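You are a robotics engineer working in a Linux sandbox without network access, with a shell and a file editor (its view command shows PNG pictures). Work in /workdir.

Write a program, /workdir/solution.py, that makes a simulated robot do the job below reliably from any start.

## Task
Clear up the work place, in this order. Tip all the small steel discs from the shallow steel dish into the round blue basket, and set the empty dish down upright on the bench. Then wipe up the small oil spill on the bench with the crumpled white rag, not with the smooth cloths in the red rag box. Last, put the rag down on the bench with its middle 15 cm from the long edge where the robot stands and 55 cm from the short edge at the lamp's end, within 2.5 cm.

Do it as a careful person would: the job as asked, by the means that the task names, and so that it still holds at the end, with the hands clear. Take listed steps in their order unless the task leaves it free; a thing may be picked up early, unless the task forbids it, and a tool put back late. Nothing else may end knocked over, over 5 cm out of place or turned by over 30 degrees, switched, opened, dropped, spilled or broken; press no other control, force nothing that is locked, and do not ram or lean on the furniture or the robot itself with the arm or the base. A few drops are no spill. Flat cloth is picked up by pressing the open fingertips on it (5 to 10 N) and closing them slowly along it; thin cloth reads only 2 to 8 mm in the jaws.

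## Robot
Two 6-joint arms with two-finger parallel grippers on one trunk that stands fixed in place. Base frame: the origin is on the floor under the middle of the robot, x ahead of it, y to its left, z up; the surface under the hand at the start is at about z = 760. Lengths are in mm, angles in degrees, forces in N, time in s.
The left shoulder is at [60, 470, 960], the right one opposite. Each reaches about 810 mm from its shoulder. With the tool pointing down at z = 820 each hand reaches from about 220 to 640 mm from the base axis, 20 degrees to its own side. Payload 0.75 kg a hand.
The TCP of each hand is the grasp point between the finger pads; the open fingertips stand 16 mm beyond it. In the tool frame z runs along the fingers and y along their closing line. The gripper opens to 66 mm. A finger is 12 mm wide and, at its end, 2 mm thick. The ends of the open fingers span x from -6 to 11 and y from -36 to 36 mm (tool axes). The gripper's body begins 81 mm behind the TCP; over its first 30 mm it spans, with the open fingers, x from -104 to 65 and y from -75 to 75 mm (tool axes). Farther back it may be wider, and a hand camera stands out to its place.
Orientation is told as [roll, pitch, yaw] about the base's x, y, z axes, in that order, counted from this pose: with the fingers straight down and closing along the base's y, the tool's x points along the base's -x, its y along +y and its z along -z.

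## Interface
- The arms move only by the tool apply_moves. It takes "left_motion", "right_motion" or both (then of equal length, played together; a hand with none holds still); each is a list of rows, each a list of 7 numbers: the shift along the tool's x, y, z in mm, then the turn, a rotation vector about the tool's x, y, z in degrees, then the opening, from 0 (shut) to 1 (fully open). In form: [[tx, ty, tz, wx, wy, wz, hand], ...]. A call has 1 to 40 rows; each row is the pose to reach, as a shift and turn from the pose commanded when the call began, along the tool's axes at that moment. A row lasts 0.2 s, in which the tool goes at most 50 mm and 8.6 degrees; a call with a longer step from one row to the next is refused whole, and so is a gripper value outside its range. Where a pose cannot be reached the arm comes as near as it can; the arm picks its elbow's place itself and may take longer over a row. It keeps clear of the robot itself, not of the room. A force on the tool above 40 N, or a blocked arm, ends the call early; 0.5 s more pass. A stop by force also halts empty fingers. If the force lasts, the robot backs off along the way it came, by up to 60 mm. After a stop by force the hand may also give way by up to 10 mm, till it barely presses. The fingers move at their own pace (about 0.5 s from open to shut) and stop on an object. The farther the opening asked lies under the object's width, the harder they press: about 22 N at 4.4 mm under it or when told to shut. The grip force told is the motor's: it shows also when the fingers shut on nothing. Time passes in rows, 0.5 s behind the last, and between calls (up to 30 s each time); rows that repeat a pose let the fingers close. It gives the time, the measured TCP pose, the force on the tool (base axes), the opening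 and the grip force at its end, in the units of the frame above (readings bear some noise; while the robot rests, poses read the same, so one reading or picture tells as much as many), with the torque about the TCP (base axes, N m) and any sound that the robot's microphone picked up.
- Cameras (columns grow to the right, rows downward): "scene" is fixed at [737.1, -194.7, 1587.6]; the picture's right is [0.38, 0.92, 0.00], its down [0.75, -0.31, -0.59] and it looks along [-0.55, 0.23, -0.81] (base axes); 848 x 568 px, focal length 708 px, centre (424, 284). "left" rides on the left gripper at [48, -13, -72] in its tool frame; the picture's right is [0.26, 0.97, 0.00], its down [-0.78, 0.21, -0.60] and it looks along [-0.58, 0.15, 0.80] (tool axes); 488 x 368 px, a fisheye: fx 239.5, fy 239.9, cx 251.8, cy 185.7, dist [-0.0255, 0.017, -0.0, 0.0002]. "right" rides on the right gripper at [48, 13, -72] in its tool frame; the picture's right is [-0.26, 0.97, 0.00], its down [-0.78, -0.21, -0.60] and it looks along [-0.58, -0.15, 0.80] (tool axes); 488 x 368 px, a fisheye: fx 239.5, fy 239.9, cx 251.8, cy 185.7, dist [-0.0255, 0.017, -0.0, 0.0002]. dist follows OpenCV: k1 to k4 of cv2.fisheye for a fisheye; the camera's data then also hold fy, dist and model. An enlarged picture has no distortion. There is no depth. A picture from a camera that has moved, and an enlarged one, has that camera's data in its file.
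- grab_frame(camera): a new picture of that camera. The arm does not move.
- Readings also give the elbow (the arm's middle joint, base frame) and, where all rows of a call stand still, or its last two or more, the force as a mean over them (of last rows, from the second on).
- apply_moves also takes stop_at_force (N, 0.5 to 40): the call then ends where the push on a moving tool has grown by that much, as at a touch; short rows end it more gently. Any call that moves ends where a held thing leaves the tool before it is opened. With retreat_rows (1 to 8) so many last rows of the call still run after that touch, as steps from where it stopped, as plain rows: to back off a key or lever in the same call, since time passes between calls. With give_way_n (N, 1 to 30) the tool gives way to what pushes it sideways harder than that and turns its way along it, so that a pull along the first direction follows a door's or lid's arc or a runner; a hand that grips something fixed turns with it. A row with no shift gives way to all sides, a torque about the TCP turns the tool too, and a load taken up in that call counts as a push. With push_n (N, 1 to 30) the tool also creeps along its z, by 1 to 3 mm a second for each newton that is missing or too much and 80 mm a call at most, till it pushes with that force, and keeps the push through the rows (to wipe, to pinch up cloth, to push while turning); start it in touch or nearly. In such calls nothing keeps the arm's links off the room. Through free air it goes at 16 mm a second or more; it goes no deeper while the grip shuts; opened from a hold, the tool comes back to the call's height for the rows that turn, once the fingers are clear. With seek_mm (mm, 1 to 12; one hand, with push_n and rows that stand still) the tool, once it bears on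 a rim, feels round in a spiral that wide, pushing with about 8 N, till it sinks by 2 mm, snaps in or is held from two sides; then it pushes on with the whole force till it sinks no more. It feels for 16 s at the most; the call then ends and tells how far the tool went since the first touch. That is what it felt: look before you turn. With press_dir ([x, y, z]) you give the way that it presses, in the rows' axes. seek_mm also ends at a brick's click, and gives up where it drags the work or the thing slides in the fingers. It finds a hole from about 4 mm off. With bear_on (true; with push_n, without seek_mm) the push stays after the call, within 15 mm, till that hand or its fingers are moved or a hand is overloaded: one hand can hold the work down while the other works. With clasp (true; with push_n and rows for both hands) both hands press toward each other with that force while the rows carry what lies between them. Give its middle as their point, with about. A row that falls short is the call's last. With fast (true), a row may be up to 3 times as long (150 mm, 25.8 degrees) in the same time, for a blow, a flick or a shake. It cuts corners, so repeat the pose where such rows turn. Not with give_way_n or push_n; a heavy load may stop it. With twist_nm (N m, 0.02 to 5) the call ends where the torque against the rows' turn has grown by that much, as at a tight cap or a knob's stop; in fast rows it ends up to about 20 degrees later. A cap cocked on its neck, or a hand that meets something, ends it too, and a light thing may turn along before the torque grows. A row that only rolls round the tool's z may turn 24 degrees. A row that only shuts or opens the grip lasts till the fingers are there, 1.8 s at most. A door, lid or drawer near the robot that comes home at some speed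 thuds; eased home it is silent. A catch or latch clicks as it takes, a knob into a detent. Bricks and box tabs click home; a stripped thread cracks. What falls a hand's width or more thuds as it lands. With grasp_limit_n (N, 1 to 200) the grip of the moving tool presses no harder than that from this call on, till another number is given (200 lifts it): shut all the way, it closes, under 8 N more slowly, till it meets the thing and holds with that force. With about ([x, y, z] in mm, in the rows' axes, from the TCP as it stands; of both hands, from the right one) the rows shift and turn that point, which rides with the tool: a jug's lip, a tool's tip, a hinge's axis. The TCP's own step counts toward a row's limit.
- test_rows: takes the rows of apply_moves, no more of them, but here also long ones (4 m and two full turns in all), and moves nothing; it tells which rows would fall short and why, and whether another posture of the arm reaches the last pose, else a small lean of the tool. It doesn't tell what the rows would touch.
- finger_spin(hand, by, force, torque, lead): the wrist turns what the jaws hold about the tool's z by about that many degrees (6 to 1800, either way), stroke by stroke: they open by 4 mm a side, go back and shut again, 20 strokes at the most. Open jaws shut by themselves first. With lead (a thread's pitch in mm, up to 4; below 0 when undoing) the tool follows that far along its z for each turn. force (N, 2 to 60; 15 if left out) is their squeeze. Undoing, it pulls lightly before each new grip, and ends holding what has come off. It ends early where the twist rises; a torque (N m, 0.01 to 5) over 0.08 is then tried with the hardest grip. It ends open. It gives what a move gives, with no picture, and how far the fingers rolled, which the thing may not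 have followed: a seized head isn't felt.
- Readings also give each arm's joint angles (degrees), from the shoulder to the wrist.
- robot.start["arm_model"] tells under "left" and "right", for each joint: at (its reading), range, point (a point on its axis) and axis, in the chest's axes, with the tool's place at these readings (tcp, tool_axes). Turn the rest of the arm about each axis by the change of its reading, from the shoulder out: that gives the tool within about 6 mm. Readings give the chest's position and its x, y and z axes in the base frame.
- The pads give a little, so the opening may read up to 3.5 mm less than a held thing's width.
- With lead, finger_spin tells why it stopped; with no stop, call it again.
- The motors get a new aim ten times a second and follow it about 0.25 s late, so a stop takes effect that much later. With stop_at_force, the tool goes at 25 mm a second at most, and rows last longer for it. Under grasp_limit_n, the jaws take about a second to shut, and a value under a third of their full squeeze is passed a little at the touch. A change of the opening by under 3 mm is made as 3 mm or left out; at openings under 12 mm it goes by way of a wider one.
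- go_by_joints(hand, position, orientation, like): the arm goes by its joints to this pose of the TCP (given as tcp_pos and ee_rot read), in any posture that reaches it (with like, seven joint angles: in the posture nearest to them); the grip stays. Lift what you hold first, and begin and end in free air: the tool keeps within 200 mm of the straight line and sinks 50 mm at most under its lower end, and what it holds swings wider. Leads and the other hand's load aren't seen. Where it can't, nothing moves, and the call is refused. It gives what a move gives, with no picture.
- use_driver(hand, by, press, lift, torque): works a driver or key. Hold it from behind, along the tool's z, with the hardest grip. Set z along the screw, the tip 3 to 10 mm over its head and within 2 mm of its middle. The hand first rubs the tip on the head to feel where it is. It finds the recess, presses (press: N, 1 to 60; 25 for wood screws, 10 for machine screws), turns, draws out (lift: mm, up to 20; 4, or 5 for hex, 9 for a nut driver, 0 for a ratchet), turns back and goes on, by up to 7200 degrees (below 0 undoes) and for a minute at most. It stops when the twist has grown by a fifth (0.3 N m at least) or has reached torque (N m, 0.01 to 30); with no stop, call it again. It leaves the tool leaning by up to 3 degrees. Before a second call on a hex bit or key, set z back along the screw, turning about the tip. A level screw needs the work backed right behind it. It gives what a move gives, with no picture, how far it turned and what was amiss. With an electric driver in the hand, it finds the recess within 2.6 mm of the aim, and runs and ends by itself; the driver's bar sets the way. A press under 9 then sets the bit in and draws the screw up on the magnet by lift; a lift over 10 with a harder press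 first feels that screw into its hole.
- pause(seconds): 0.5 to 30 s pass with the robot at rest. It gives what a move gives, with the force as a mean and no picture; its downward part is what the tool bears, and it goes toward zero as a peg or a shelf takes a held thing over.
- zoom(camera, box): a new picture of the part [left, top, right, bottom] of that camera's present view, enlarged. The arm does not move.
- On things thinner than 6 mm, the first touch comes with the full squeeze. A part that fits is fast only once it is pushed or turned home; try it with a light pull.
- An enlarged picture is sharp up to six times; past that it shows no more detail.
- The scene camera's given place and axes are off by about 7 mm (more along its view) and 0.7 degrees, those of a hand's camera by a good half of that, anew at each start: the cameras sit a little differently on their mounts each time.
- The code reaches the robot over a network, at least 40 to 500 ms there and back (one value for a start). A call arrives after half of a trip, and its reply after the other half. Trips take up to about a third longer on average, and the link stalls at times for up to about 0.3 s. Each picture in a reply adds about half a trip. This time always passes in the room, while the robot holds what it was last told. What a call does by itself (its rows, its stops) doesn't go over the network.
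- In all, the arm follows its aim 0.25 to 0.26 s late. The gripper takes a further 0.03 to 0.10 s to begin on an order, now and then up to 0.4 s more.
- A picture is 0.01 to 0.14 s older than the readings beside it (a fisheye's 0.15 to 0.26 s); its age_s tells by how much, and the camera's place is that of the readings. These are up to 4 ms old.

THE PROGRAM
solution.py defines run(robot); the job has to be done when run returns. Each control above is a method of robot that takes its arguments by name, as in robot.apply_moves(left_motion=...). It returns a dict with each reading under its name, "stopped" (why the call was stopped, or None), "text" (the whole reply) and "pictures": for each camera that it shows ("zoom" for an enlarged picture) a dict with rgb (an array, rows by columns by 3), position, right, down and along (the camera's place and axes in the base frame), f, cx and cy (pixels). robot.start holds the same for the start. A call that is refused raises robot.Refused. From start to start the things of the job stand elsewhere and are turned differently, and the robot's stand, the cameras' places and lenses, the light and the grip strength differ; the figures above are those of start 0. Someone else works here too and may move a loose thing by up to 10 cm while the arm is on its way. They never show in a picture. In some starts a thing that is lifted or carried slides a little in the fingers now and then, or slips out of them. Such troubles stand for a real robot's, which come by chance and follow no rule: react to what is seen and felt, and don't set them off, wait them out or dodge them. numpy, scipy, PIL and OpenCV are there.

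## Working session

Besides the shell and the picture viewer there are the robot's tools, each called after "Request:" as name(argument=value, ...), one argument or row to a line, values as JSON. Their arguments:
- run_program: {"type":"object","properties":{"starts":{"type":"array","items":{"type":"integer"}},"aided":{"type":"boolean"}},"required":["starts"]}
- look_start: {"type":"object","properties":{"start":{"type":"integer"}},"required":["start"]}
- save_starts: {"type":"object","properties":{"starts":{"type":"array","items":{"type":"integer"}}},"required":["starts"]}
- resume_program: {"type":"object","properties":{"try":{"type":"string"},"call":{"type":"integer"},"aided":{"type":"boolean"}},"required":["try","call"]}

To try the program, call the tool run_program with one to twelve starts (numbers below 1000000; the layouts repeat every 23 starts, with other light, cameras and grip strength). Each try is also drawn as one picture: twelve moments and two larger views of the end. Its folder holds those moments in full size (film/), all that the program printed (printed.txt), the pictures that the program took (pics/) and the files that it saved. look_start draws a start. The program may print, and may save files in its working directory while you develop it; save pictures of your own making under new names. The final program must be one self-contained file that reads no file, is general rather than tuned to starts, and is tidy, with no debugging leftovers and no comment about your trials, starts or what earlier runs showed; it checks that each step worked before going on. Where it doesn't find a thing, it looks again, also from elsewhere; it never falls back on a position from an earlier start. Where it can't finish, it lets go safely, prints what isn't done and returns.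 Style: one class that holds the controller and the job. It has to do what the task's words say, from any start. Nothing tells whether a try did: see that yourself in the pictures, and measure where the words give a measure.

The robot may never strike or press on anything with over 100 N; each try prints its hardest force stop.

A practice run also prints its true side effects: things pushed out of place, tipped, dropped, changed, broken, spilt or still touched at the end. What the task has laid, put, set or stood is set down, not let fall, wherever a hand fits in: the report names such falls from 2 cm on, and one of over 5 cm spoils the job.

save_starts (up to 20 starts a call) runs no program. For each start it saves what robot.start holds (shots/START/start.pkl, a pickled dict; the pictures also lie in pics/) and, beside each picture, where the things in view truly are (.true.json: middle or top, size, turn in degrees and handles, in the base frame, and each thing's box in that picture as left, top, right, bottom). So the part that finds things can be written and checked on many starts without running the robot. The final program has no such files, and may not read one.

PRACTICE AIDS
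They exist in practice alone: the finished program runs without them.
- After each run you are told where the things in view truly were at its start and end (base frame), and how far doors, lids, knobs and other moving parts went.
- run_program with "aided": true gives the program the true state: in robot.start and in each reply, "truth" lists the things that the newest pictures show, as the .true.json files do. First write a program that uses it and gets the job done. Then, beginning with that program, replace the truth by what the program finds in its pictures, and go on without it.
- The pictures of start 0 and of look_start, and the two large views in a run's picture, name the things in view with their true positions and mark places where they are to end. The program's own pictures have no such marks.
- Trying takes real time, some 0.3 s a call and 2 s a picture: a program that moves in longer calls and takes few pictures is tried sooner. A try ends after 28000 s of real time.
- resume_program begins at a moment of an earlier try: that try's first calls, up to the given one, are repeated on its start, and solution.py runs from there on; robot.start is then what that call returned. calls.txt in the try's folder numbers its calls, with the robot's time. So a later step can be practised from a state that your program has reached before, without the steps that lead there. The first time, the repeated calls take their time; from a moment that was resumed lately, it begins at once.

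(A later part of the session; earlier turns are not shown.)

Request:
run_program(
  starts=[2312,2313,2314,2315,2316,2317,2318,2319,2320,2321,2322,2324],
)

```text
start 2312: the program ran to its end; ended at 256 s after 122 calls; force stops 0; side effects: none; picture: runs/023_start2312/film.png
truly, at the start (base frame, mm): steel sample dish middle [388.0, 129.0, 772.0], turned 178.0 degrees; blue basket middle [545.0, 40.0, 793.0], turned -90.0 degrees; sample disc middle [376.0, 129.0, 765.0], turned -85.0 degrees; sample disc middle [394.0, 118.0, 765.0], turned -85.0 degrees; sample disc middle [394.0, 139.0, 765.0], turned -120.0 degrees; sample disc middle [355.0, 130.0, 765.0], turned -147.0 degrees; sample disc middle [367.0, 104.0, 765.0], turned -175.0 degrees; sample disc middle [394.0, 97.0, 765.0], turned -136.0 degrees; sample disc middle [417.0, 114.0, 765.0], turned -133.0 degrees; sample disc middle [418.0, 142.0, 765.0], turned -176.0 degrees; sample disc middle [396.0, 161.0, 765.0], turned -176.0 degrees; sample disc middle [368.0, 155.0, 765.0], turned -62.0 degrees; green bench top top [735.0, -650.0, 760.0], turned -90.0 degrees; white rag middle [413.0, -197.0, 768.0], its own corners [[327.0, -219.0, 760.0], [449.0, -282.0, 760.0], [487.0, -168.0, 764.0], [382.0, -105.0, 760.0]], 76% lying open
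truly, at the end (base frame, mm): steel sample dish middle [515.0, 432.0, 772.0], turned 169.0 degrees; blue basket middle [545.0, 40.0, 793.0], turned -90.0 degrees; sample disc middle [580.0, 48.0, 766.0], turned 146.0 degrees; sample disc middle [574.0, 69.0, 768.0], turned -77.0 degrees; sample disc middle [549.0, 84.0, 770.0], turned -49.0 degrees; sample disc middle [538.0, 8.0, 774.0], turned 132.0 degrees; sample disc middle [571.0, 46.0, 767.0], turned 115.0 degrees; sample disc middle [552.0, 52.0, 765.0], turned -44.0 degrees; sample disc middle [544.0, 72.0, 767.0], turned -7.0 degrees; sample disc middle [535.0, 62.0, 767.0], turned -90.0 degrees; sample disc middle [522.0, 73.0, 768.0], turned 172.0 degrees; sample disc middle [566.0, 66.0, 767.0], turned 179.0 degrees; green bench top top [735.0, -650.0, 760.0], turned -90.0 degrees; white rag middle [449.0, 264.0, 768.0], its own corners [[450.0, 239.0, 760.0], [450.0, 226.0, 763.0], [482.0, 288.0, 763.0], [411.0, 300.0, 763.0]], 26% lying open; steel disc middle [395.0, -401.0, 763.0], turned -57.0 degrees; steel disc middle [403.0, -384.0, 761.0], turned -59.0 degrees
truly, parts that move: dimmer dial turns from 0 (shut) to 270 (open) degrees: 0 at the start, 0 to 0 on the way, 0 at the end

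start 2313: the program ran to its end; ended at 248 s after 125 calls; force stops 0; side effects: none; picture: runs/023_start2313/film.png
truly, at the start (base frame, mm): steel sample dish middle [260.0, 78.0, 772.0], turned 102.0 degrees; blue basket middle [445.0, 40.0, 793.0], turned -90.0 degrees; sample disc middle [257.0, 90.0, 765.0], turned -161.0 degrees; sample disc middle [251.0, 70.0, 765.0], turned -161.0 degrees; sample disc middle [272.0, 74.0, 765.0], turned 164.0 degrees; sample disc middle [253.0, 110.0, 765.0], turned 137.0 degrees; sample disc middle [231.0, 92.0, 765.0], turned 109.0 degrees; sample disc middle [230.0, 64.0, 765.0], turned 148.0 degrees; sample disc middle [252.0, 46.0, 765.0], turned 151.0 degrees; sample disc middle [280.0, 52.0, 765.0], turned 108.0 degrees; sample disc middle [293.0, 78.0, 765.0], turned 108.0 degrees; sample disc middle [281.0, 103.0, 765.0], turned -138.0 degrees; white rag middle [313.0, -197.0, 768.0], its own corners [[227.0, -219.0, 760.0], [348.0, -282.0, 760.0], [387.0, -169.0, 764.0], [282.0, -105.0, 760.0]], 76% lying open; dimmer dial middle [557.0, 136.0, 797.0], turned to 0.0 degrees (shut 0.0, open 270.0); lamp dimmer middle [582.0, 244.0, 794.0], turned -5.0 degrees; passed disc middle [450.0, -310.0, 770.0], turned -61.0 degrees
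truly, at the end (base frame, mm): steel sample dish middle [423.0, 432.0, 772.0], turned 98.0 degrees; blue basket middle [445.0, 40.0, 793.0], turned -90.0 degrees; sample disc middle [462.0, 69.0, 765.0], turned -10.0 degrees; sample disc middle [478.0, 52.0, 765.0], turned -30.0 degrees; sample disc middle [459.0, 62.0, 766.0], turned 101.0 degrees; sample disc middle [473.0, 27.0, 766.0], turned 38.0 degrees; sample disc middle [457.0, 38.0, 766.0], turned -112.0 degrees; sample disc middle [446.0, 47.0, 768.0], turned -95.0 degrees; sample disc middle [435.0, 51.0, 766.0], turned 163.0 degrees; sample disc middle [435.0, 61.0, 768.0], turned -173.0 degrees; sample disc middle [434.0, 72.0, 765.0], turned -143.0 degrees; white rag middle [336.0, 260.0, 768.0], its own corners [[381.0, 243.0, 771.0], [372.0, 278.0, 760.0], [295.0, 264.0, 774.0], [338.0, 236.0, 760.0]], 25% lying open; steel disc middle [316.0, -377.0, 764.0], turned -13.0 degrees; steel disc middle [336.0, -377.0, 764.0], turned 27.0 degrees; steel disc middle [320.0, -369.0, 761.0], turned -67.0 degrees; steel disc middle [346.0, -364.0, 761.0], turned -9.0 degrees
truly, parts that move: dimmer dial turns from 0 (shut) to 270 (open) degrees: 0 at the start, 0 to 0 on the way, 0 at the end

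start 2314: the program ran to its end; ended at 1382 s after 738 calls; force stops 2, the hardest at 40 N; side effects: none; picture: runs/023_start2314/film.png
truly, at the start (base frame, mm): steel sample dish middle [338.0, 279.0, 772.0], turned -119.0 degrees; blue basket middle [445.0, 90.0, 793.0], turned -90.0 degrees; sample disc middle [332.0, 268.0, 765.0], turned -22.0 degrees; sample disc middle [350.0, 279.0, 765.0], turned -22.0 degrees; sample disc middle [332.0, 289.0, 765.0], turned -57.0 degrees; sample disc middle [322.0, 250.0, 765.0], turned -85.0 degrees; sample disc middle [351.0, 249.0, 765.0], turned -112.0 degrees; sample disc middle [369.0, 270.0, 765.0], turned -73.0 degrees; sample disc middle [365.0, 298.0, 765.0], turned -70.0 degrees; sample disc middle [340.0, 311.0, 765.0], turned -113.0 degrees; sample disc middle [314.0, 301.0, 765.0], turned -113.0 degrees; sample disc middle [306.0, 273.0, 765.0], turned 1.0 degrees; green bench top top [635.0, -600.0, 760.0], turned -90.0 degrees; white rag middle [313.0, -147.0, 768.0], its own corners [[227.0, -169.0, 760.0], [348.0, -232.0, 760.0], [387.0, -119.0, 764.0], [282.0, -55.0, 760.0]], 76% lying open; dimmer dial middle [557.0, 186.0, 797.0], turned to 0.0 degrees (shut 0.0, open 270.0); lamp dimmer middle [582.0, 294.0, 794.0], turned -5.0 degrees
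truly, at the end (base frame, mm): steel sample dish middle [418.0, 471.0, 772.0], turned -128.0 degrees; blue basket middle [445.0, 90.0, 793.0], turned -90.0 degrees; sample disc middle [396.0, 147.0, 761.0], turned -158.0 degrees; sample disc middle [474.0, 98.0, 765.0], turned -17.0 degrees; sample disc middle [446.0, 91.0, 768.0], turned -56.0 degrees; sample disc middle [441.0, 82.0, 765.0], turned -36.0 degrees; sample disc middle [423.0, 153.0, 762.0], turned 30.0 degrees; sample disc middle [429.0, 145.0, 761.0], turned 169.0 degrees; sample disc middle [448.0, 90.0, 766.0], turned 69.0 degrees; sample disc middle [402.0, -183.0, 761.0], turned 5.0 degrees; sample disc middle [205.0, 169.0, 761.0], turned 93.0 degrees; sample disc middle [436.0, 136.0, 771.0], turned -53.0 degrees; green bench top top [635.0, -600.0, 760.0], turned -90.0 degrees; white rag middle [354.0, 308.0, 769.0], its own corners [[334.0, 269.0, 765.0], [390.0, 275.0, 761.0], [368.0, 311.0, 760.0], [307.0, 313.0, 760.0]], 32% lying open; steel disc middle [316.0, -327.0, 764.0], turned -13.0 degrees; steel disc middle [313.0, -340.0, 763.0], turned -11.0 degrees
truly, parts that move: dimmer dial turns from 0 (shut) to 270 (open) degrees: 0 at the start, 0 to 0 on the way, 0 at the end
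Not done: put in a disc that lies under the basket's rim.

start 2315: the program ran to its end; ended at 259 s after 122 calls; force stops 0; side effects: none; picture: runs/023_start2315/film.png
truly, at the start (base frame, mm): steel sample dish middle [421.0, 211.0, 772.0], turned -91.0 degrees; blue basket middle [495.0, 40.0, 793.0], turned -90.0 degrees; sample disc middle [421.0, 199.0, 765.0], turned 6.0 degrees; sample disc middle [432.0, 217.0, 765.0], turned 6.0 degrees; sample disc middle [411.0, 217.0, 765.0], turned -29.0 degrees; sample disc middle [420.0, 178.0, 765.0], turned -57.0 degrees; sample disc middle [446.0, 190.0, 765.0], turned -85.0 degrees; sample disc middle [453.0, 218.0, 765.0], turned -45.0 degrees; sample disc middle [436.0, 240.0, 765.0], turned -42.0 degrees; sample disc middle [407.0, 240.0, 765.0], turned -86.0 degrees; sample disc middle [389.0, 219.0, 765.0], turned -85.0 degrees; sample disc middle [395.0, 191.0, 765.0], turned 29.0 degrees; white rag middle [363.0, -197.0, 768.0], its own corners [[277.0, -219.0, 760.0], [398.0, -282.0, 760.0], [437.0, -169.0, 764.0], [332.0, -105.0, 760.0]], 76% lying open; dimmer dial middle [607.0, 136.0, 797.0], turned to 0.0 degrees (shut 0.0, open 270.0); lamp dimmer middle [632.0, 244.0, 794.0], turned -5.0 degrees; steel disc middle [370.0, -369.0, 761.0], turned -67.0 degrees
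truly, at the end (base frame, mm): steel sample dish middle [464.0, 433.0, 772.0], turned -101.0 degrees; blue basket middle [495.0, 40.0, 793.0], turned -90.0 degrees; sample disc middle [503.0, 46.0, 766.0], turned 61.0 degrees; sample disc middle [510.0, 55.0, 769.0], turned 78.0 degrees; sample disc middle [510.0, 41.0, 767.0], turned 126.0 degrees; sample disc middle [488.0, 48.0, 765.0], turned 44.0 degrees; sample disc middle [519.0, 56.0, 768.0], turned 60.0 degrees; sample disc middle [480.0, 67.0, 765.0], turned 29.0 degrees; sample disc middle [498.0, 75.0, 767.0], turned 127.0 degrees; sample disc middle [521.0, 64.0, 765.0], turned -65.0 degrees; sample disc middle [522.0, 30.0, 766.0], turned -133.0 degrees; green bench top top [685.0, -650.0, 760.0], turned -90.0 degrees; white rag middle [402.0, 275.0, 769.0], its own corners [[416.0, 245.0, 766.0], [450.0, 235.0, 763.0], [410.0, 299.0, 760.0], [369.0, 284.0, 765.0]], 32% lying open; steel disc middle [366.0, -377.0, 764.0], turned -13.0 degrees; steel disc middle [353.0, -384.0, 761.0], turned -59.0 degrees; steel disc middle [345.0, -401.0, 763.0], turned -57.0 degrees
truly, parts that move: dimmer dial turns from 0 (shut) to 270 (open) degrees: 0 at the start, 0 to 0 on the way, 0 at the end

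start 2316: the program ran to its end; ended at 358 s after 160 calls; force stops 0; side effects: sample disc is still touched; picture: runs/023_start2316/film.png
truly, at the start (base frame, mm): steel sample dish middle [271.0, 137.0, 772.0], turned 175.0 degrees; blue basket middle [445.0, 40.0, 793.0], turned -90.0 degrees; sample disc middle [259.0, 138.0, 765.0], turned -88.0 degrees; sample disc middle [276.0, 126.0, 765.0], turned -88.0 degrees; sample disc middle [278.0, 147.0, 765.0], turned -123.0 degrees; sample disc middle [238.0, 140.0, 765.0], turned -150.0 degrees; sample disc middle [249.0, 113.0, 765.0], turned -178.0 degrees; sample disc middle [276.0, 105.0, 765.0], turned -139.0 degrees; sample disc middle [299.0, 120.0, 765.0], turned -136.0 degrees; sample disc middle [301.0, 149.0, 765.0], turned -179.0 degrees; sample disc middle [281.0, 168.0, 765.0], turned -179.0 degrees; sample disc middle [253.0, 164.0, 765.0], turned -65.0 degrees; green bench top top [635.0, -650.0, 760.0], turned -90.0 degrees; white rag middle [313.0, -197.0, 768.0], its own corners [[227.0, -219.0, 760.0], [348.0, -282.0, 760.0], [387.0, -169.0, 764.0], [282.0, -105.0, 760.0]], 76% lying open; dimmer dial middle [557.0, 136.0, 797.0], turned to 0.0 degrees (shut 0.0, open 270.0); lamp dimmer middle [582.0, 244.0, 794.0], turned -5.0 degrees
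truly, at the end (base frame, mm): steel sample dish middle [418.0, 432.0, 772.0], turned 166.0 degrees; blue basket middle [445.0, 40.0, 793.0], turned -90.0 degrees; sample disc middle [463.0, 49.0, 766.0], turned 157.0 degrees; sample disc middle [444.0, 31.0, 765.0], turned -150.0 degrees; sample disc middle [425.0, 66.0, 765.0], turned 58.0 degrees; sample disc middle [459.0, 38.0, 767.0], turned 0.0 degrees; sample disc middle [96.0, 6.0, 141.0], turned 49.0 degrees; sample disc middle [434.0, 28.0, 766.0], turned 24.0 degrees; sample disc middle [446.0, 54.0, 767.0], turned -35.0 degrees; sample disc middle [452.0, 74.0, 766.0], turned 109.0 degrees; sample disc middle [467.0, 20.0, 765.0], turned 134.0 degrees; white rag middle [345.0, 266.0, 768.0], its own corners [[340.0, 234.0, 762.0], [385.0, 228.0, 767.0], [352.0, 281.0, 760.0], [324.0, 304.0, 766.0]], 33% lying open; steel disc middle [316.0, -377.0, 764.0], turned -13.0 degrees; steel disc middle [320.0, -369.0, 761.0], turned -67.0 degrees; steel disc middle [336.0, -377.0, 764.0], turned 27.0 degrees; steel disc middle [313.0, -390.0, 763.0], turned -11.0 degrees
truly, parts that move: dimmer dial turns from 0 (shut) to 270 (open) degrees: 0 at the start, 0 to 0 on the way, 0 at the end

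start 2317: the program ran to its end; ended at 234 s after 122 calls; force stops 0; side effects: none; picture: runs/023_start2317/film.png
truly, at the start (base frame, mm): steel sample dish middle [273.0, 157.0, 772.0], turned -131.0 degrees; blue basket middle [445.0, 40.0, 793.0], turned -90.0 degrees; sample disc middle [265.0, 148.0, 765.0], turned -34.0 degrees; sample disc middle [285.0, 155.0, 765.0], turned -34.0 degrees; sample disc middle [269.0, 168.0, 765.0], turned -69.0 degrees; sample disc middle [252.0, 132.0, 765.0], turned -97.0 degrees; sample disc middle [279.0, 125.0, 765.0], turned -124.0 degrees; sample disc middle [302.0, 142.0, 765.0], turned -85.0 degrees; sample disc middle [303.0, 170.0, 765.0], turned -82.0 degrees; sample disc middle [282.0, 188.0, 765.0], turned -125.0 degrees; sample disc middle [254.0, 183.0, 765.0], turned -125.0 degrees; sample disc middle [241.0, 158.0, 765.0], turned -11.0 degrees; white rag middle [313.0, -197.0, 768.0], its own corners [[227.0, -219.0, 760.0], [348.0, -282.0, 760.0], [387.0, -169.0, 764.0], [282.0, -105.0, 760.0]], 76% lying open; dimmer dial middle [557.0, 136.0, 797.0], turned to 0.0 degrees (shut 0.0, open 270.0); lamp dimmer middle [582.0, 244.0, 794.0], turned -5.0 degrees; passed disc middle [450.0, -310.0, 770.0], turned -61.0 degrees
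truly, at the end (base frame, mm): steel sample dish middle [421.0, 427.0, 772.0], turned -132.0 degrees; blue basket middle [445.0, 40.0, 793.0], turned -90.0 degrees; sample disc middle [471.0, 59.0, 765.0], turned -120.0 degrees; sample disc middle [446.0, 41.0, 765.0], turned 20.0 degrees; sample disc middle [442.0, 58.0, 766.0], turned 122.0 degrees; sample disc middle [419.0, 51.0, 766.0], turned 15.0 degrees; sample disc middle [426.0, 70.0, 767.0], turned -30.0 degrees; sample disc middle [447.0, 77.0, 767.0], turned -139.0 degrees; sample disc middle [464.0, 68.0, 766.0], turned -134.0 degrees; sample disc middle [448.0, 55.0, 768.0], turned 153.0 degrees; white rag middle [340.0, 267.0, 769.0], its own corners [[341.0, 233.0, 760.0], [391.0, 231.0, 762.0], [329.0, 285.0, 760.0], [322.0, 287.0, 763.0]], 28% lying open; steel disc middle [316.0, -377.0, 764.0], turned -13.0 degrees; steel disc middle [336.0, -377.0, 764.0], turned 27.0 degrees; steel disc middle [320.0, -369.0, 761.0], turned -67.0 degrees; steel disc middle [313.0, -390.0, 763.0], turned -11.0 degrees; steel disc middle [303.0, -384.0, 761.0], turned -59.0 degrees
truly, parts that move: dimmer dial turns from 0 (shut) to 270 (open) degrees: 0 at the start, 0 to 0 on the way, 0 at the end

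start 2318: the program ran to its end; ended at 247 s after 123 calls; force stops 0; side effects: none; picture: runs/023_start2318/film.png
truly, at the start (base frame, mm): steel sample dish middle [429.0, 225.0, 772.0], turned -105.0 degrees; blue basket middle [545.0, 40.0, 793.0], turned -90.0 degrees; sample disc middle [426.0, 213.0, 765.0], turned -9.0 degrees; sample disc middle [441.0, 228.0, 765.0], turned -8.0 degrees; sample disc middle [420.0, 234.0, 765.0], turned -43.0 degrees; sample disc middle [420.0, 193.0, 765.0], turned -71.0 degrees; sample disc middle [448.0, 199.0, 765.0], turned -99.0 degrees; sample disc middle [462.0, 224.0, 765.0], turned -59.0 degrees; sample disc middle [450.0, 250.0, 765.0], turned -56.0 degrees; sample disc middle [423.0, 257.0, 765.0], turned -100.0 degrees; sample disc middle [400.0, 240.0, 765.0], turned -99.0 degrees; sample disc middle [399.0, 212.0, 765.0], turned 15.0 degrees; white rag middle [413.0, -197.0, 768.0], its own corners [[327.0, -219.0, 760.0], [449.0, -282.0, 760.0], [487.0, -168.0, 764.0], [382.0, -105.0, 760.0]], 76% lying open; dimmer dial middle [657.0, 136.0, 797.0], turned to 0.0 degrees (shut 0.0, open 270.0); lamp dimmer middle [682.0, 244.0, 794.0], turned -4.0 degrees
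truly, at the end (base frame, mm): steel sample dish middle [519.0, 433.0, 772.0], turned -104.0 degrees; blue basket middle [545.0, 40.0, 793.0], turned -90.0 degrees; sample disc middle [554.0, 63.0, 766.0], turned -150.0 degrees; sample disc middle [537.0, 73.0, 766.0], turned -79.0 degrees; sample disc middle [547.0, 74.0, 768.0], turned -165.0 degrees; sample disc middle [569.0, 46.0, 765.0], turned 15.0 degrees; sample disc middle [543.0, 52.0, 767.0], turned -122.0 degrees; sample disc middle [517.0, 59.0, 765.0], turned 56.0 degrees; sample disc middle [531.0, 71.0, 768.0], turned -168.0 degrees; sample disc middle [569.0, 75.0, 769.0], turned 5.0 degrees; sample disc middle [560.0, 63.0, 769.0], turned 89.0 degrees; green bench top top [735.0, -650.0, 760.0], turned -90.0 degrees; white rag middle [441.0, 272.0, 767.0], its own corners [[409.0, 242.0, 760.0], [465.0, 241.0, 766.0], [463.0, 282.0, 761.0], [422.0, 280.0, 767.0]], 33% lying open; steel disc middle [395.0, -401.0, 763.0], turned -57.0 degrees; steel disc middle [403.0, -384.0, 761.0], turned -59.0 degrees; steel disc middle [416.0, -377.0, 764.0], turned -13.0 degrees
truly, parts that move: dimmer dial turns from 0 (shut) to 270 (open) degrees: 0 at the start, 0 to 0 on the way, 0 at the end

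start 2319: the program ran to its end; ended at 266 s after 122 calls; force stops 0; side effects: none; picture: runs/023_start2319/film.png
truly, at the start (base frame, mm): steel sample dish middle [297.0, 133.0, 772.0], turned -2.0 degrees; blue basket middle [495.0, 90.0, 793.0], turned -90.0 degrees; sample disc middle [309.0, 133.0, 765.0], turned 95.0 degrees; sample disc middle [291.0, 144.0, 765.0], turned 95.0 degrees; sample disc middle [291.0, 123.0, 765.0], turned 60.0 degrees; sample disc middle [330.0, 132.0, 765.0], turned 32.0 degrees; sample disc middle [318.0, 158.0, 765.0], turned 5.0 degrees; sample disc middle [291.0, 165.0, 765.0], turned 44.0 degrees; sample disc middle [268.0, 148.0, 765.0], turned 47.0 degrees; sample disc middle [267.0, 120.0, 765.0], turned 4.0 degrees; sample disc middle [289.0, 101.0, 765.0], turned 4.0 degrees; sample disc middle [316.0, 107.0, 765.0], turned 118.0 degrees; white rag middle [363.0, -147.0, 768.0], its own corners [[277.0, -169.0, 760.0], [399.0, -232.0, 760.0], [437.0, -118.0, 764.0], [332.0, -55.0, 760.0]], 76% lying open; steel disc middle [370.0, -319.0, 761.0], turned -67.0 degrees; steel disc middle [367.0, -327.0, 764.0], turned -14.0 degrees; steel disc middle [396.0, -314.0, 761.0], turned -9.0 degrees
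truly, at the end (base frame, mm): steel sample dish middle [471.0, 480.0, 772.0], turned -4.0 degrees; blue basket middle [495.0, 90.0, 793.0], turned -90.0 degrees; sample disc middle [494.0, 119.0, 765.0], turned 90.0 degrees; sample disc middle [521.0, 112.0, 765.0], turned -147.0 degrees; sample disc middle [462.0, 103.0, 765.0], turned -143.0 degrees; sample disc middle [477.0, 118.0, 767.0], turned 79.0 degrees; sample disc middle [492.0, 116.0, 769.0], turned 9.0 degrees; sample disc middle [511.0, 122.0, 767.0], turned 175.0 degrees; sample disc middle [528.0, 79.0, 765.0], turned -129.0 degrees; sample disc middle [525.0, 107.0, 767.0], turned 50.0 degrees; sample disc middle [513.0, 108.0, 766.0], turned 167.0 degrees; sample disc middle [483.0, 111.0, 766.0], turned -151.0 degrees; green bench top top [685.0, -600.0, 760.0], turned -90.0 degrees; white rag middle [402.0, 320.0, 769.0], its own corners [[390.0, 290.0, 760.0], [424.0, 290.0, 765.0], [410.0, 317.0, 760.0], [380.0, 355.0, 760.0]], 22% lying open; steel disc middle [345.0, -351.0, 763.0], turned -57.0 degrees; steel disc middle [353.0, -334.0, 761.0], turned -59.0 degrees
truly, parts that move: dimmer dial turns from 0 (shut) to 270 (open) degrees: 0 at the start, 0 to 0 on the way, 0 at the end

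start 2320: the program ran to its end; ended at 253 s after 125 calls; force stops 0; side effects: none; picture: runs/023_start2320/film.png
truly, at the start (base frame, mm): steel sample dish middle [249.0, 193.0, 772.0], turned 162.0 degrees; blue basket middle [445.0, 90.0, 793.0], turned -90.0 degrees; sample disc middle [237.0, 197.0, 765.0], turned -101.0 degrees; sample disc middle [252.0, 181.0, 765.0], turned -101.0 degrees; sample disc middle [258.0, 201.0, 765.0], turned -136.0 degrees; sample disc middle [218.0, 203.0, 765.0], turned -164.0 degrees; sample disc middle [222.0, 175.0, 765.0], turned 168.0 degrees; sample disc middle [246.0, 161.0, 765.0], turned -152.0 degrees; sample disc middle [273.0, 170.0, 765.0], turned -149.0 degrees; sample disc middle [281.0, 197.0, 765.0], turned 167.0 degrees; sample disc middle [266.0, 221.0, 765.0], turned 168.0 degrees; sample disc middle [238.0, 223.0, 765.0], turned -78.0 degrees; green bench top top [635.0, -600.0, 760.0], turned -90.0 degrees; white rag middle [313.0, -147.0, 768.0], its own corners [[227.0, -169.0, 760.0], [349.0, -232.0, 760.0], [387.0, -118.0, 764.0], [282.0, -55.0, 760.0]], 76% lying open; dimmer dial middle [557.0, 186.0, 797.0], turned to 0.0 degrees (shut 0.0, open 270.0); lamp dimmer middle [582.0, 294.0, 794.0], turned -4.0 degrees
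truly, at the end (base frame, mm): steel sample dish middle [424.0, 479.0, 772.0], turned 148.0 degrees; blue basket middle [445.0, 90.0, 793.0], turned -90.0 degrees; sample disc middle [479.0, 100.0, 765.0], turned -97.0 degrees; sample disc middle [456.0, 121.0, 765.0], turned -109.0 degrees; sample disc middle [456.0, 124.0, 768.0], turned -19.0 degrees; sample disc middle [466.0, 110.0, 774.0], turned -142.0 degrees; sample disc middle [476.0, 77.0, 765.0], turned 105.0 degrees; sample disc middle [440.0, 87.0, 766.0], turned 1.0 degrees; sample disc middle [444.0, 110.0, 766.0], turned -103.0 degrees; sample disc middle [450.0, 112.0, 769.0], turned 156.0 degrees; sample disc middle [437.0, 124.0, 768.0], turned -171.0 degrees; sample disc middle [444.0, 100.0, 765.0], turned 27.0 degrees; green bench top top [635.0, -600.0, 760.0], turned -90.0 degrees; white rag middle [349.0, 325.0, 771.0], its own corners [[378.0, 276.0, 760.0], [391.0, 316.0, 764.0], [361.0, 347.0, 762.0], [316.0, 327.0, 760.0]], 26% lying open; steel disc middle [316.0, -327.0, 764.0], turned -13.0 degrees; steel disc middle [313.0, -340.0, 763.0], turned -11.0 degrees
truly, parts that move: dimmer dial turns from 0 (shut) to 270 (open) degrees: 0 at the start, 0 to 0 on the way, 0 at the end

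start 2321: the program ran to its end; ended at 249 s after 122 calls; force stops 0; side effects: none; picture: runs/023_start2321/film.png
truly, at the start (base frame, mm): steel sample dish middle [340.0, 271.0, 772.0], turned 62.0 degrees; blue basket middle [445.0, 90.0, 793.0], turned -90.0 degrees; sample disc middle [346.0, 282.0, 765.0], turned 159.0 degrees; sample disc middle [328.0, 271.0, 765.0], turned 159.0 degrees; sample disc middle [346.0, 261.0, 765.0], turned 124.0 degrees; sample disc middle [355.0, 300.0, 765.0], turned 97.0 degrees; sample disc middle [327.0, 301.0, 765.0], turned 69.0 degrees; sample disc middle [308.0, 279.0, 765.0], turned 108.0 degrees; sample disc middle [314.0, 252.0, 765.0], turned 111.0 degrees; sample disc middle [339.0, 238.0, 765.0], turned 68.0 degrees; sample disc middle [365.0, 250.0, 765.0], turned 68.0 degrees; sample disc middle [372.0, 277.0, 765.0], turned -178.0 degrees; white rag middle [313.0, -147.0, 768.0], its own corners [[227.0, -169.0, 760.0], [349.0, -232.0, 760.0], [387.0, -118.0, 764.0], [282.0, -55.0, 760.0]], 76% lying open; small red box middle [594.0, -22.0, 798.0], turned -98.0 degrees; passed disc middle [429.0, -279.0, 769.0], turned 62.0 degrees; passed disc middle [475.0, -255.0, 771.0], turned -63.0 degrees
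truly, at the end (base frame, mm): steel sample dish middle [418.0, 484.0, 772.0], turned 53.0 degrees; blue basket middle [445.0, 90.0, 793.0], turned -90.0 degrees; sample disc middle [464.0, 108.0, 768.0], turned 17.0 degrees; sample disc middle [463.0, 99.0, 766.0], turned -150.0 degrees; sample disc middle [417.0, 109.0, 765.0], turned 180.0 degrees; sample disc middle [447.0, 125.0, 765.0], turned 22.0 degrees; sample disc middle [477.0, 66.0, 768.0], turned -147.0 degrees; sample disc middle [481.0, 90.0, 767.0], turned 149.0 degrees; sample disc middle [461.0, 67.0, 766.0], turned 92.0 degrees; sample disc middle [460.0, 97.0, 767.0], turned 160.0 degrees; sample disc middle [441.0, 102.0, 765.0], turned 64.0 degrees; green bench top top [635.0, -600.0, 760.0], turned -90.0 degrees; white rag middle [345.0, 320.0, 769.0], its own corners [[404.0, 299.0, 760.0], [372.0, 330.0, 761.0], [319.0, 328.0, 766.0], [323.0, 312.0, 762.0]], 33% lying open; steel disc middle [316.0, -327.0, 764.0], turned -13.0 degrees; steel disc middle [313.0, -340.0, 763.0], turned -11.0 degrees; steel disc middle [316.0, -363.0, 764.0], turned -7.0 degrees
truly, parts that move: dimmer dial turns from 0 (shut) to 270 (open) degrees: 0 at the start, 0 to 0 on the way, 0 at the end

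start 2322: the program ran to its end; ended at 253 s after 122 calls; force stops 0; side effects: none; picture: runs/023_start2322/film.png
truly, at the start (base frame, mm): steel sample dish middle [336.0, 215.0, 772.0], turned 100.0 degrees; blue basket middle [445.0, 40.0, 793.0], turned -90.0 degrees; sample disc middle [334.0, 227.0, 765.0], turned -163.0 degrees; sample disc middle [327.0, 207.0, 765.0], turned -163.0 degrees; sample disc middle [347.0, 211.0, 765.0], turned 162.0 degrees; sample disc middle [330.0, 247.0, 765.0], turned 135.0 degrees; sample disc middle [307.0, 230.0, 765.0], turned 107.0 degrees; sample disc middle [306.0, 202.0, 765.0], turned 146.0 degrees; sample disc middle [327.0, 184.0, 765.0], turned 149.0 degrees; sample disc middle [355.0, 189.0, 765.0], turned 106.0 degrees; sample disc middle [369.0, 214.0, 765.0], turned 106.0 degrees; sample disc middle [357.0, 239.0, 765.0], turned -140.0 degrees; white rag middle [313.0, -197.0, 768.0], its own corners [[227.0, -219.0, 760.0], [348.0, -282.0, 760.0], [387.0, -169.0, 764.0], [282.0, -105.0, 760.0]], 76% lying open; lamp dimmer middle [582.0, 244.0, 794.0], turned -5.0 degrees; dimmer dial middle [557.0, 136.0, 797.0], turned to 0.0 degrees (shut 0.0, open 270.0); passed disc middle [450.0, -310.0, 770.0], turned -61.0 degrees
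truly, at the end (base frame, mm): steel sample dish middle [417.0, 433.0, 772.0], turned 92.0 degrees; blue basket middle [445.0, 40.0, 793.0], turned -90.0 degrees; sample disc middle [445.0, 72.0, 765.0], turned 42.0 degrees; sample disc middle [477.0, 72.0, 772.0], turned 137.0 degrees; sample disc middle [471.0, 64.0, 765.0], turned 4.0 degrees; sample disc middle [453.0, 55.0, 767.0], turned 22.0 degrees; sample disc middle [462.0, 62.0, 766.0], turned 112.0 degrees; sample disc middle [470.0, 29.0, 765.0], turned -123.0 degrees; sample disc middle [483.0, 44.0, 767.0], turned -58.0 degrees; sample disc middle [445.0, 36.0, 766.0], turned 179.0 degrees; sample disc middle [439.0, 49.0, 765.0], turned 163.0 degrees; sample disc middle [415.0, 55.0, 765.0], turned -121.0 degrees; white rag middle [350.0, 275.0, 769.0], its own corners [[379.0, 256.0, 763.0], [399.0, 279.0, 762.0], [342.0, 290.0, 760.0], [305.0, 272.0, 760.0]], 32% lying open; steel disc middle [316.0, -377.0, 764.0], turned -13.0 degrees; steel disc middle [320.0, -369.0, 761.0], turned -67.0 degrees; steel disc middle [336.0, -377.0, 764.0], turned 27.0 degrees
truly, parts that move: dimmer dial turns from 0 (shut) to 270 (open) degrees: 0 at the start, 0 to 0 on the way, 0 at the end

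start 2324: the program ran to its end; ended at 246 s after 123 calls; force stops 0; side effects: none; picture: runs/023_start2324/film.png
truly, at the start (base frame, mm): steel sample dish middle [273.0, 178.0, 772.0], turned -14.0 degrees; blue basket middle [445.0, 40.0, 793.0], turned -90.0 degrees; sample disc middle [285.0, 175.0, 765.0], turned 83.0 degrees; sample disc middle [270.0, 190.0, 765.0], turned 83.0 degrees; sample disc middle [265.0, 169.0, 765.0], turned 48.0 degrees; sample disc middle [305.0, 170.0, 765.0], turned 20.0 degrees; sample disc middle [299.0, 198.0, 765.0], turned -7.0 degrees; sample disc middle [274.0, 211.0, 765.0], turned 32.0 degrees; sample disc middle [248.0, 199.0, 765.0], turned 35.0 degrees; sample disc middle [241.0, 171.0, 765.0], turned -8.0 degrees; sample disc middle [258.0, 149.0, 765.0], turned -8.0 degrees; sample disc middle [287.0, 148.0, 765.0], turned 106.0 degrees; white rag middle [313.0, -197.0, 768.0], its own corners [[227.0, -219.0, 760.0], [348.0, -282.0, 760.0], [387.0, -169.0, 764.0], [282.0, -105.0, 760.0]], 76% lying open; dimmer dial middle [557.0, 136.0, 797.0], turned to 0.0 degrees (shut 0.0, open 270.0); lamp dimmer middle [582.0, 244.0, 794.0], turned -5.0 degrees; passed disc middle [450.0, -310.0, 770.0], turned -61.0 degrees
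truly, at the end (base frame, mm): steel sample dish middle [416.0, 431.0, 772.0], turned -22.0 degrees; blue basket middle [445.0, 40.0, 793.0], turned -90.0 degrees; sample disc middle [454.0, 62.0, 765.0], turned 75.0 degrees; sample disc middle [476.0, 64.0, 768.0], turned 140.0 degrees; sample disc middle [438.0, 74.0, 765.0], turned 100.0 degrees; sample disc middle [456.0, 67.0, 768.0], turned 42.0 degrees; sample disc middle [459.0, 72.0, 766.0], turned 69.0 degrees; sample disc middle [480.0, 25.0, 767.0], turned -69.0 degrees; sample disc middle [479.0, 45.0, 768.0], turned 48.0 degrees; sample disc middle [465.0, 38.0, 766.0], turned 14.0 degrees; sample disc middle [457.0, 41.0, 767.0], turned -142.0 degrees; green bench top top [635.0, -650.0, 760.0], turned -90.0 degrees; white rag middle [352.0, 276.0, 767.0], its own corners [[371.0, 243.0, 762.0], [382.0, 255.0, 762.0], [364.0, 303.0, 767.0], [311.0, 290.0, 760.0]], 30% lying open; steel disc middle [316.0, -377.0, 764.0], turned -13.0 degrees; steel disc middle [320.0, -369.0, 761.0], turned -67.0 degrees; steel disc middle [336.0, -377.0, 764.0], turned 27.0 degrees
truly, parts that move: dimmer dial turns from 0 (shut) to 270 (open) degrees: 0 at the start, 0 to 0 on the way, 0 at the end
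```

View /workdir/runs/023_start2316/film.png

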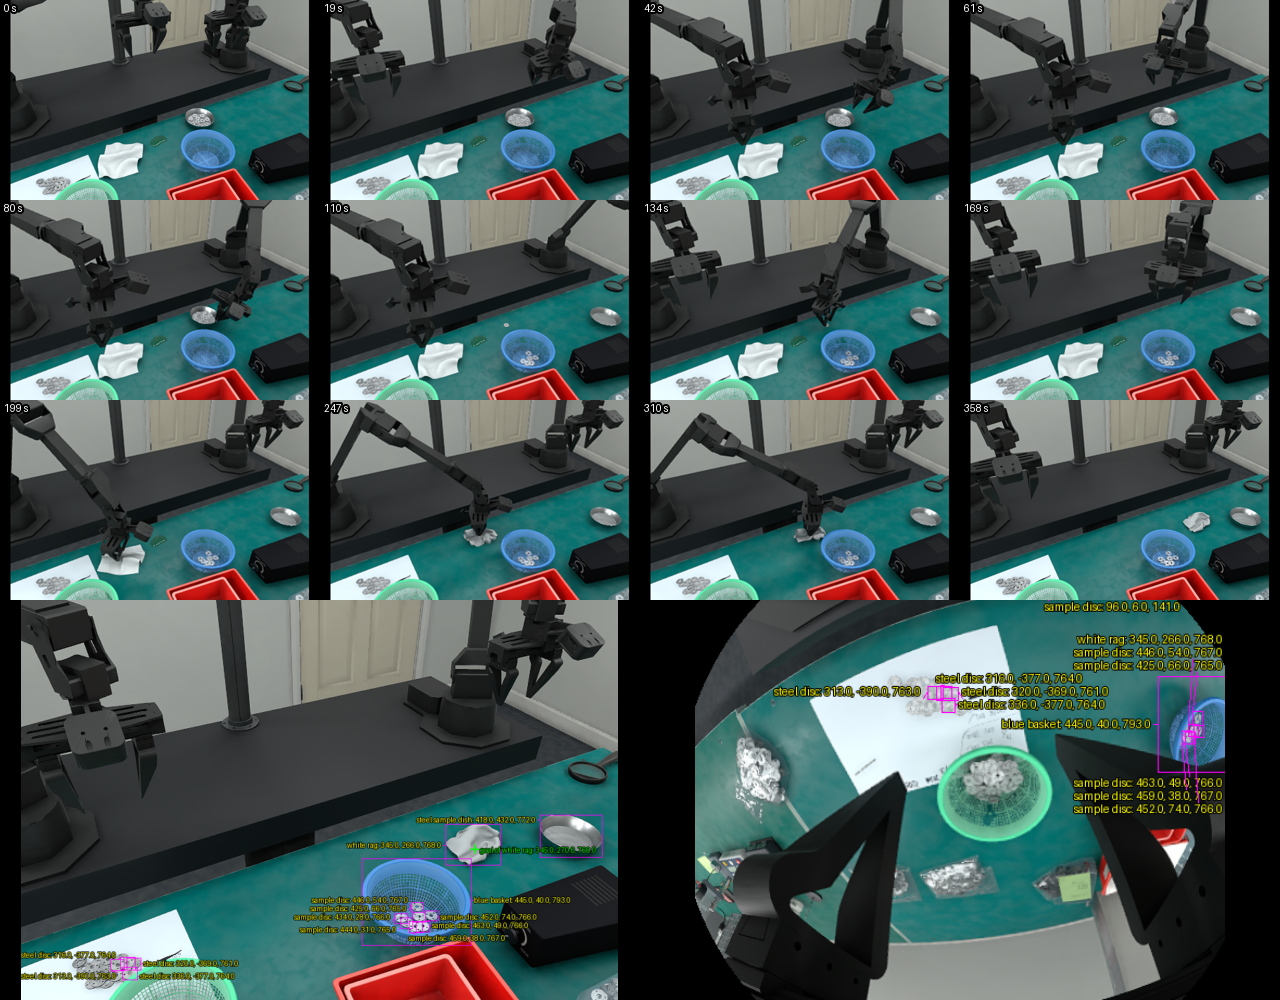

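```bash
cd /workdir/runs; for s in 2316 2314; do echo $s; head -100 023_start$s/calls.txt | awk '{printf "%s:%s:%s ", $1,$2,substr($4,1,5)}'; echo; ls 023_start$s/pics/*.png | head -40 | xargs -n1 basename | tr '\n' ' '; ls 023_start$s/film | tr '\n' ' '; echo; done
```

```text
2316
1:2.6:go_by 2:4.5:go_by 3:6.0:pause 4:6.5:grab_ 5:8.8:go_by 6:10.4:pause 7:10.9:grab_ 8:13.0:go_by 9:14.5:pause 10:14.9:grab_ 11:17.1:go_by 12:18.7:pause 13:19.1:grab_ 14:21.3:go_by 15:23.4:go_by 16:24.9:pause 17:25.4:grab_ 18:28.0:go_by 19:29.8:go_by 20:31.2:pause 21:31.8:grab_ 22:34.5:go_by 23:36.0:pause 24:36.4:grab_ 25:38.5:go_by 26:40.7:apply 27:42.1:pause 28:42.7:grab_ 29:45.1:apply 30:46.9:apply 31:49.1:apply 32:51.3:apply 33:54.0:apply 34:55.3:apply 35:57.5:apply 36:59.4:go_by 37:60.9:pause 38:61.3:grab_ 39:63.0:go_by 40:64.5:pause 41:64.9:grab_ 42:67.2:go_by 43:69.3:apply 44:71.0:pause 45:71.5:grab_ 46:73.8:apply 47:75.7:apply 48:77.9:apply 49:80.1:apply 50:86.5:apply 51:87.0:grab_ 52:91.4:apply 53:98.4:apply 54:102.3:apply 55:104.5:apply 56:107.4:apply 57:110.2:apply 58:111.8:apply 59:113.8:go_by 60:115.3:pause 61:115.8:grab_ 62:118.3:go_by 63:120.6:go_by 64:122.2:pause 65:122.7:grab_ 66:124.3:go_by 67:126.8:go_by 68:128.6:apply 69:130.1:pause 70:130.7:grab_ 71:133.7:apply 72:135.8:apply 73:140.0:apply 74:142.0:apply 75:143.4:apply 76:149.4:apply 77:150.9:apply 78:152.7:apply 79:153.9:go_by 80:156.3:go_by 81:157.8:pause 82:158.2:grab_ 83:160.0:go_by 84:161.5:pause 85:161.9:grab_ 86:164.3:go_by 87:165.9:pause 88:166.4:grab_ 89:168.6:go_by 90:170.1:pause 91:170.6:grab_ 92:173.5:go_by 93:175.5:go_by 94:177.1:pause 95:177.6:grab_ 96:179.8:go_by 97:181.4:pause 98:181.8:grab_ 99:184.2:go_by 100:185.8:pause 
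000_left.png 000_right.png 000_scene.png 005_left.png 008_left.png 012_left.png 016_left.png 021_right.png 026_left.png 029_right.png 035_left.png 048_left.png 051_right.png 056_left.png 065_right.png 078_left.png 083_left.png 089_left.png 104_left.png 108_left.png 111_left.png 115_left.png 119_right.png 123_right.png 126_right.png 130_right.png 155_right.png 156_zoom.png 167_right.png 168_zoom.png 177_left.png 180_left.png 194_left.png 00_0s.png 01_19s.png 02_42s.png 03_61s.png 04_80s.png 05_110s.png 06_134s.png 07_169s.png 08_199s.png 09_247s.png 10_310s.png 11_358s.png 
2314
1:3.6:go_by 2:5.3:go_by 3:6.7:pause 4:7.2:grab_ 5:9.6:go_by 6:11.0:pause 7:11.5:grab_ 8:13.6:go_by 9:15.2:pause 10:15.7:grab_ 11:17.9:go_by 12:19.4:pause 13:19.9:grab_ 14:22.1:go_by 15:24.6:go_by 16:26.0:pause 17:26.5:grab_ 18:29.5:go_by 19:31.1:go_by 20:32.6:pause 21:33.0:grab_ 22:35.6:go_by 23:37.2:pause 24:37.6:grab_ 25:39.8:go_by 26:42.0:apply 27:43.5:pause 28:44.0:grab_ 29:46.5:apply 30:48.2:apply 31:50.4:apply 32:52.7:apply 33:57.8:apply 34:58.2:grab_ 35:62.5:apply 36:68.5:apply 37:71.6:apply 38:73.8:apply 39:76.2:apply 40:79.0:apply 41:80.5:apply 42:82.2:go_by 43:83.7:pause 44:84.1:grab_ 45:86.6:go_by 46:88.4:go_by 47:89.9:pause 48:90.4:grab_ 49:92.0:go_by 50:94.3:go_by 51:96.1:apply 52:97.6:pause 53:98.1:grab_ 54:101.4:apply 55:103.6:apply 56:108.4:apply 57:110.3:apply 58:111.9:apply 59:113.6:apply 60:114.9:go_by 61:116.2:go_by 62:118.0:apply 63:119.4:pause 64:119.9:grab_ 65:123.0:apply 66:125.2:apply 67:128.7:apply 68:130.7:apply 69:132.3:apply 70:134.1:apply 71:135.2:go_by 72:136.4:go_by 73:138.3:apply 74:139.8:pause 75:140.3:grab_ 76:143.5:apply 77:145.6:apply 78:149.5:apply 79:151.5:apply 80:153.1:apply 81:154.8:apply 82:156.0:go_by 83:157.1:go_by 84:159.0:apply 85:160.5:pause 86:160.9:grab_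 87:164.1:apply 88:166.3:apply 89:170.0:apply 90:172.0:apply 91:173.6:apply 92:175.3:apply 93:176.4:go_by 94:177.8:go_by 95:179.6:apply 96:181.0:pause 97:181.5:grab_ 98:184.9:apply 99:187.0:apply 100:190.9:apply 
000_left.png 000_right.png 000_scene.png 005_left.png 009_left.png 012_left.png 016_left.png 021_right.png 026_left.png 030_right.png 035_left.png 043_right.png 056_left.png 062_left.png 068_left.png 082_left.png 096_left.png 109_left.png 122_left.png 135_left.png 142_left.png 149_left.png 155_left.png 163_left.png 169_left.png 175_left.png 182_left.png 189_left.png 202_left.png 215_left.png 228_left.png 242_left.png 249_left.png 255_left.png 261_left.png 267_left.png 274_left.png 289_left.png 302_left.png 317_left.png 00_0s.png 01_50s.png 02_90s.png 03_146s.png 04_232s.png 05_324s.png 06_497s.png 07_649s.png 08_804s.png 09_992s.png 10_1159s.png 11_1382s.png 
```

```bash
cd /workdir/runs; cat > ../dev/grid.py <<'E'
import sys,cv2,numpy as np
ims=[]
for p in sys.argv[2:]:
    im=cv2.imread(p); im=cv2.resize(im,(488,368),interpolation=cv2.INTER_AREA); cv2.putText(im,p.split('start')[-1].replace('/pics/',' ').replace('/film/',' ')[:-4],(4,360),0,.55,(0,255,255),1); ims.append(im)
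n=int(sys.argv[1])
while len(ims)%n: ims.append(ims[0]*0)
cv2.imwrite('/workdir/dev/t.png',np.vstack([np.hstack(ims[i:i+n]) for i in range(0,len(ims),n)]))
E
python3 ../dev/grid.py 3 023_start2316/pics/{035_left,048_left,056_left,065_right,083_left,089_left}.png 023_start2314/pics/{035_left,043_right,062_left}.png
```

```text
(no output)
```

View /workdir/dev/t.png

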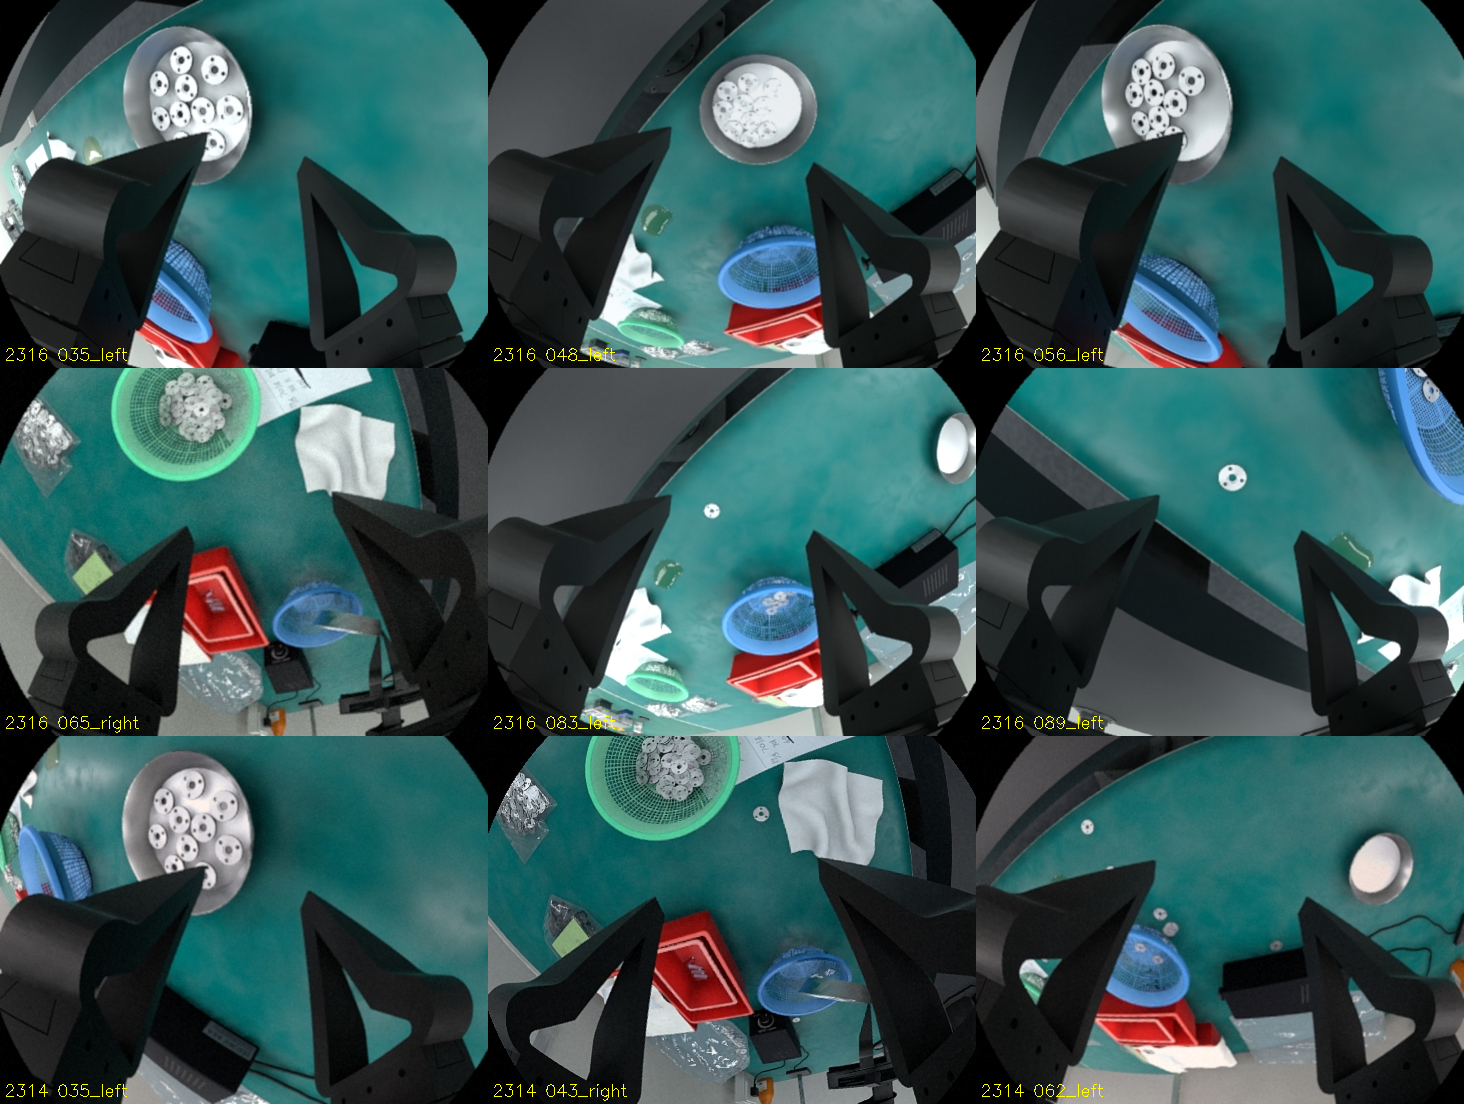

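```bash
cd /workdir; cat > dev/peek.py <<'E'
import numpy as np, cv2
def run(robot):
    s=robot.start
    print([l for l in s['text'].split('\n') if l.startswith(('left_','time')) or not l.startswith(('right','chest','left'))][:14])
    r=robot.grab_frame(camera='left')
    p=robot.grab_frame(camera='scene'); pic=p['pictures']['scene']
    T={}
    for x in (r,p):
        for t in x.get('truth') or []:
            if 'dish' in t['name']: T['dish']=t
    print(T)
    print([t['centre'] for t in p.get('truth') or [] if t['name']=='sample disc'])
    d=np.array(s['left_tcp_pos'])-pic['position']; z=d@pic['along']
    u=pic['cx']+pic['f']*(d@pic['right'])/z; v=pic['cy']+pic['f']*(d@pic['down'])/z
    robot.zoom(camera='scene',box=[int(max(u-110,0)),int(max(v-70,0)),int(min(u+70,848)),int(min(v+70,568))])
    robot.grab_frame(camera='right')
E
cp dev/peek.py solution.py
```

```text
(no output)
```

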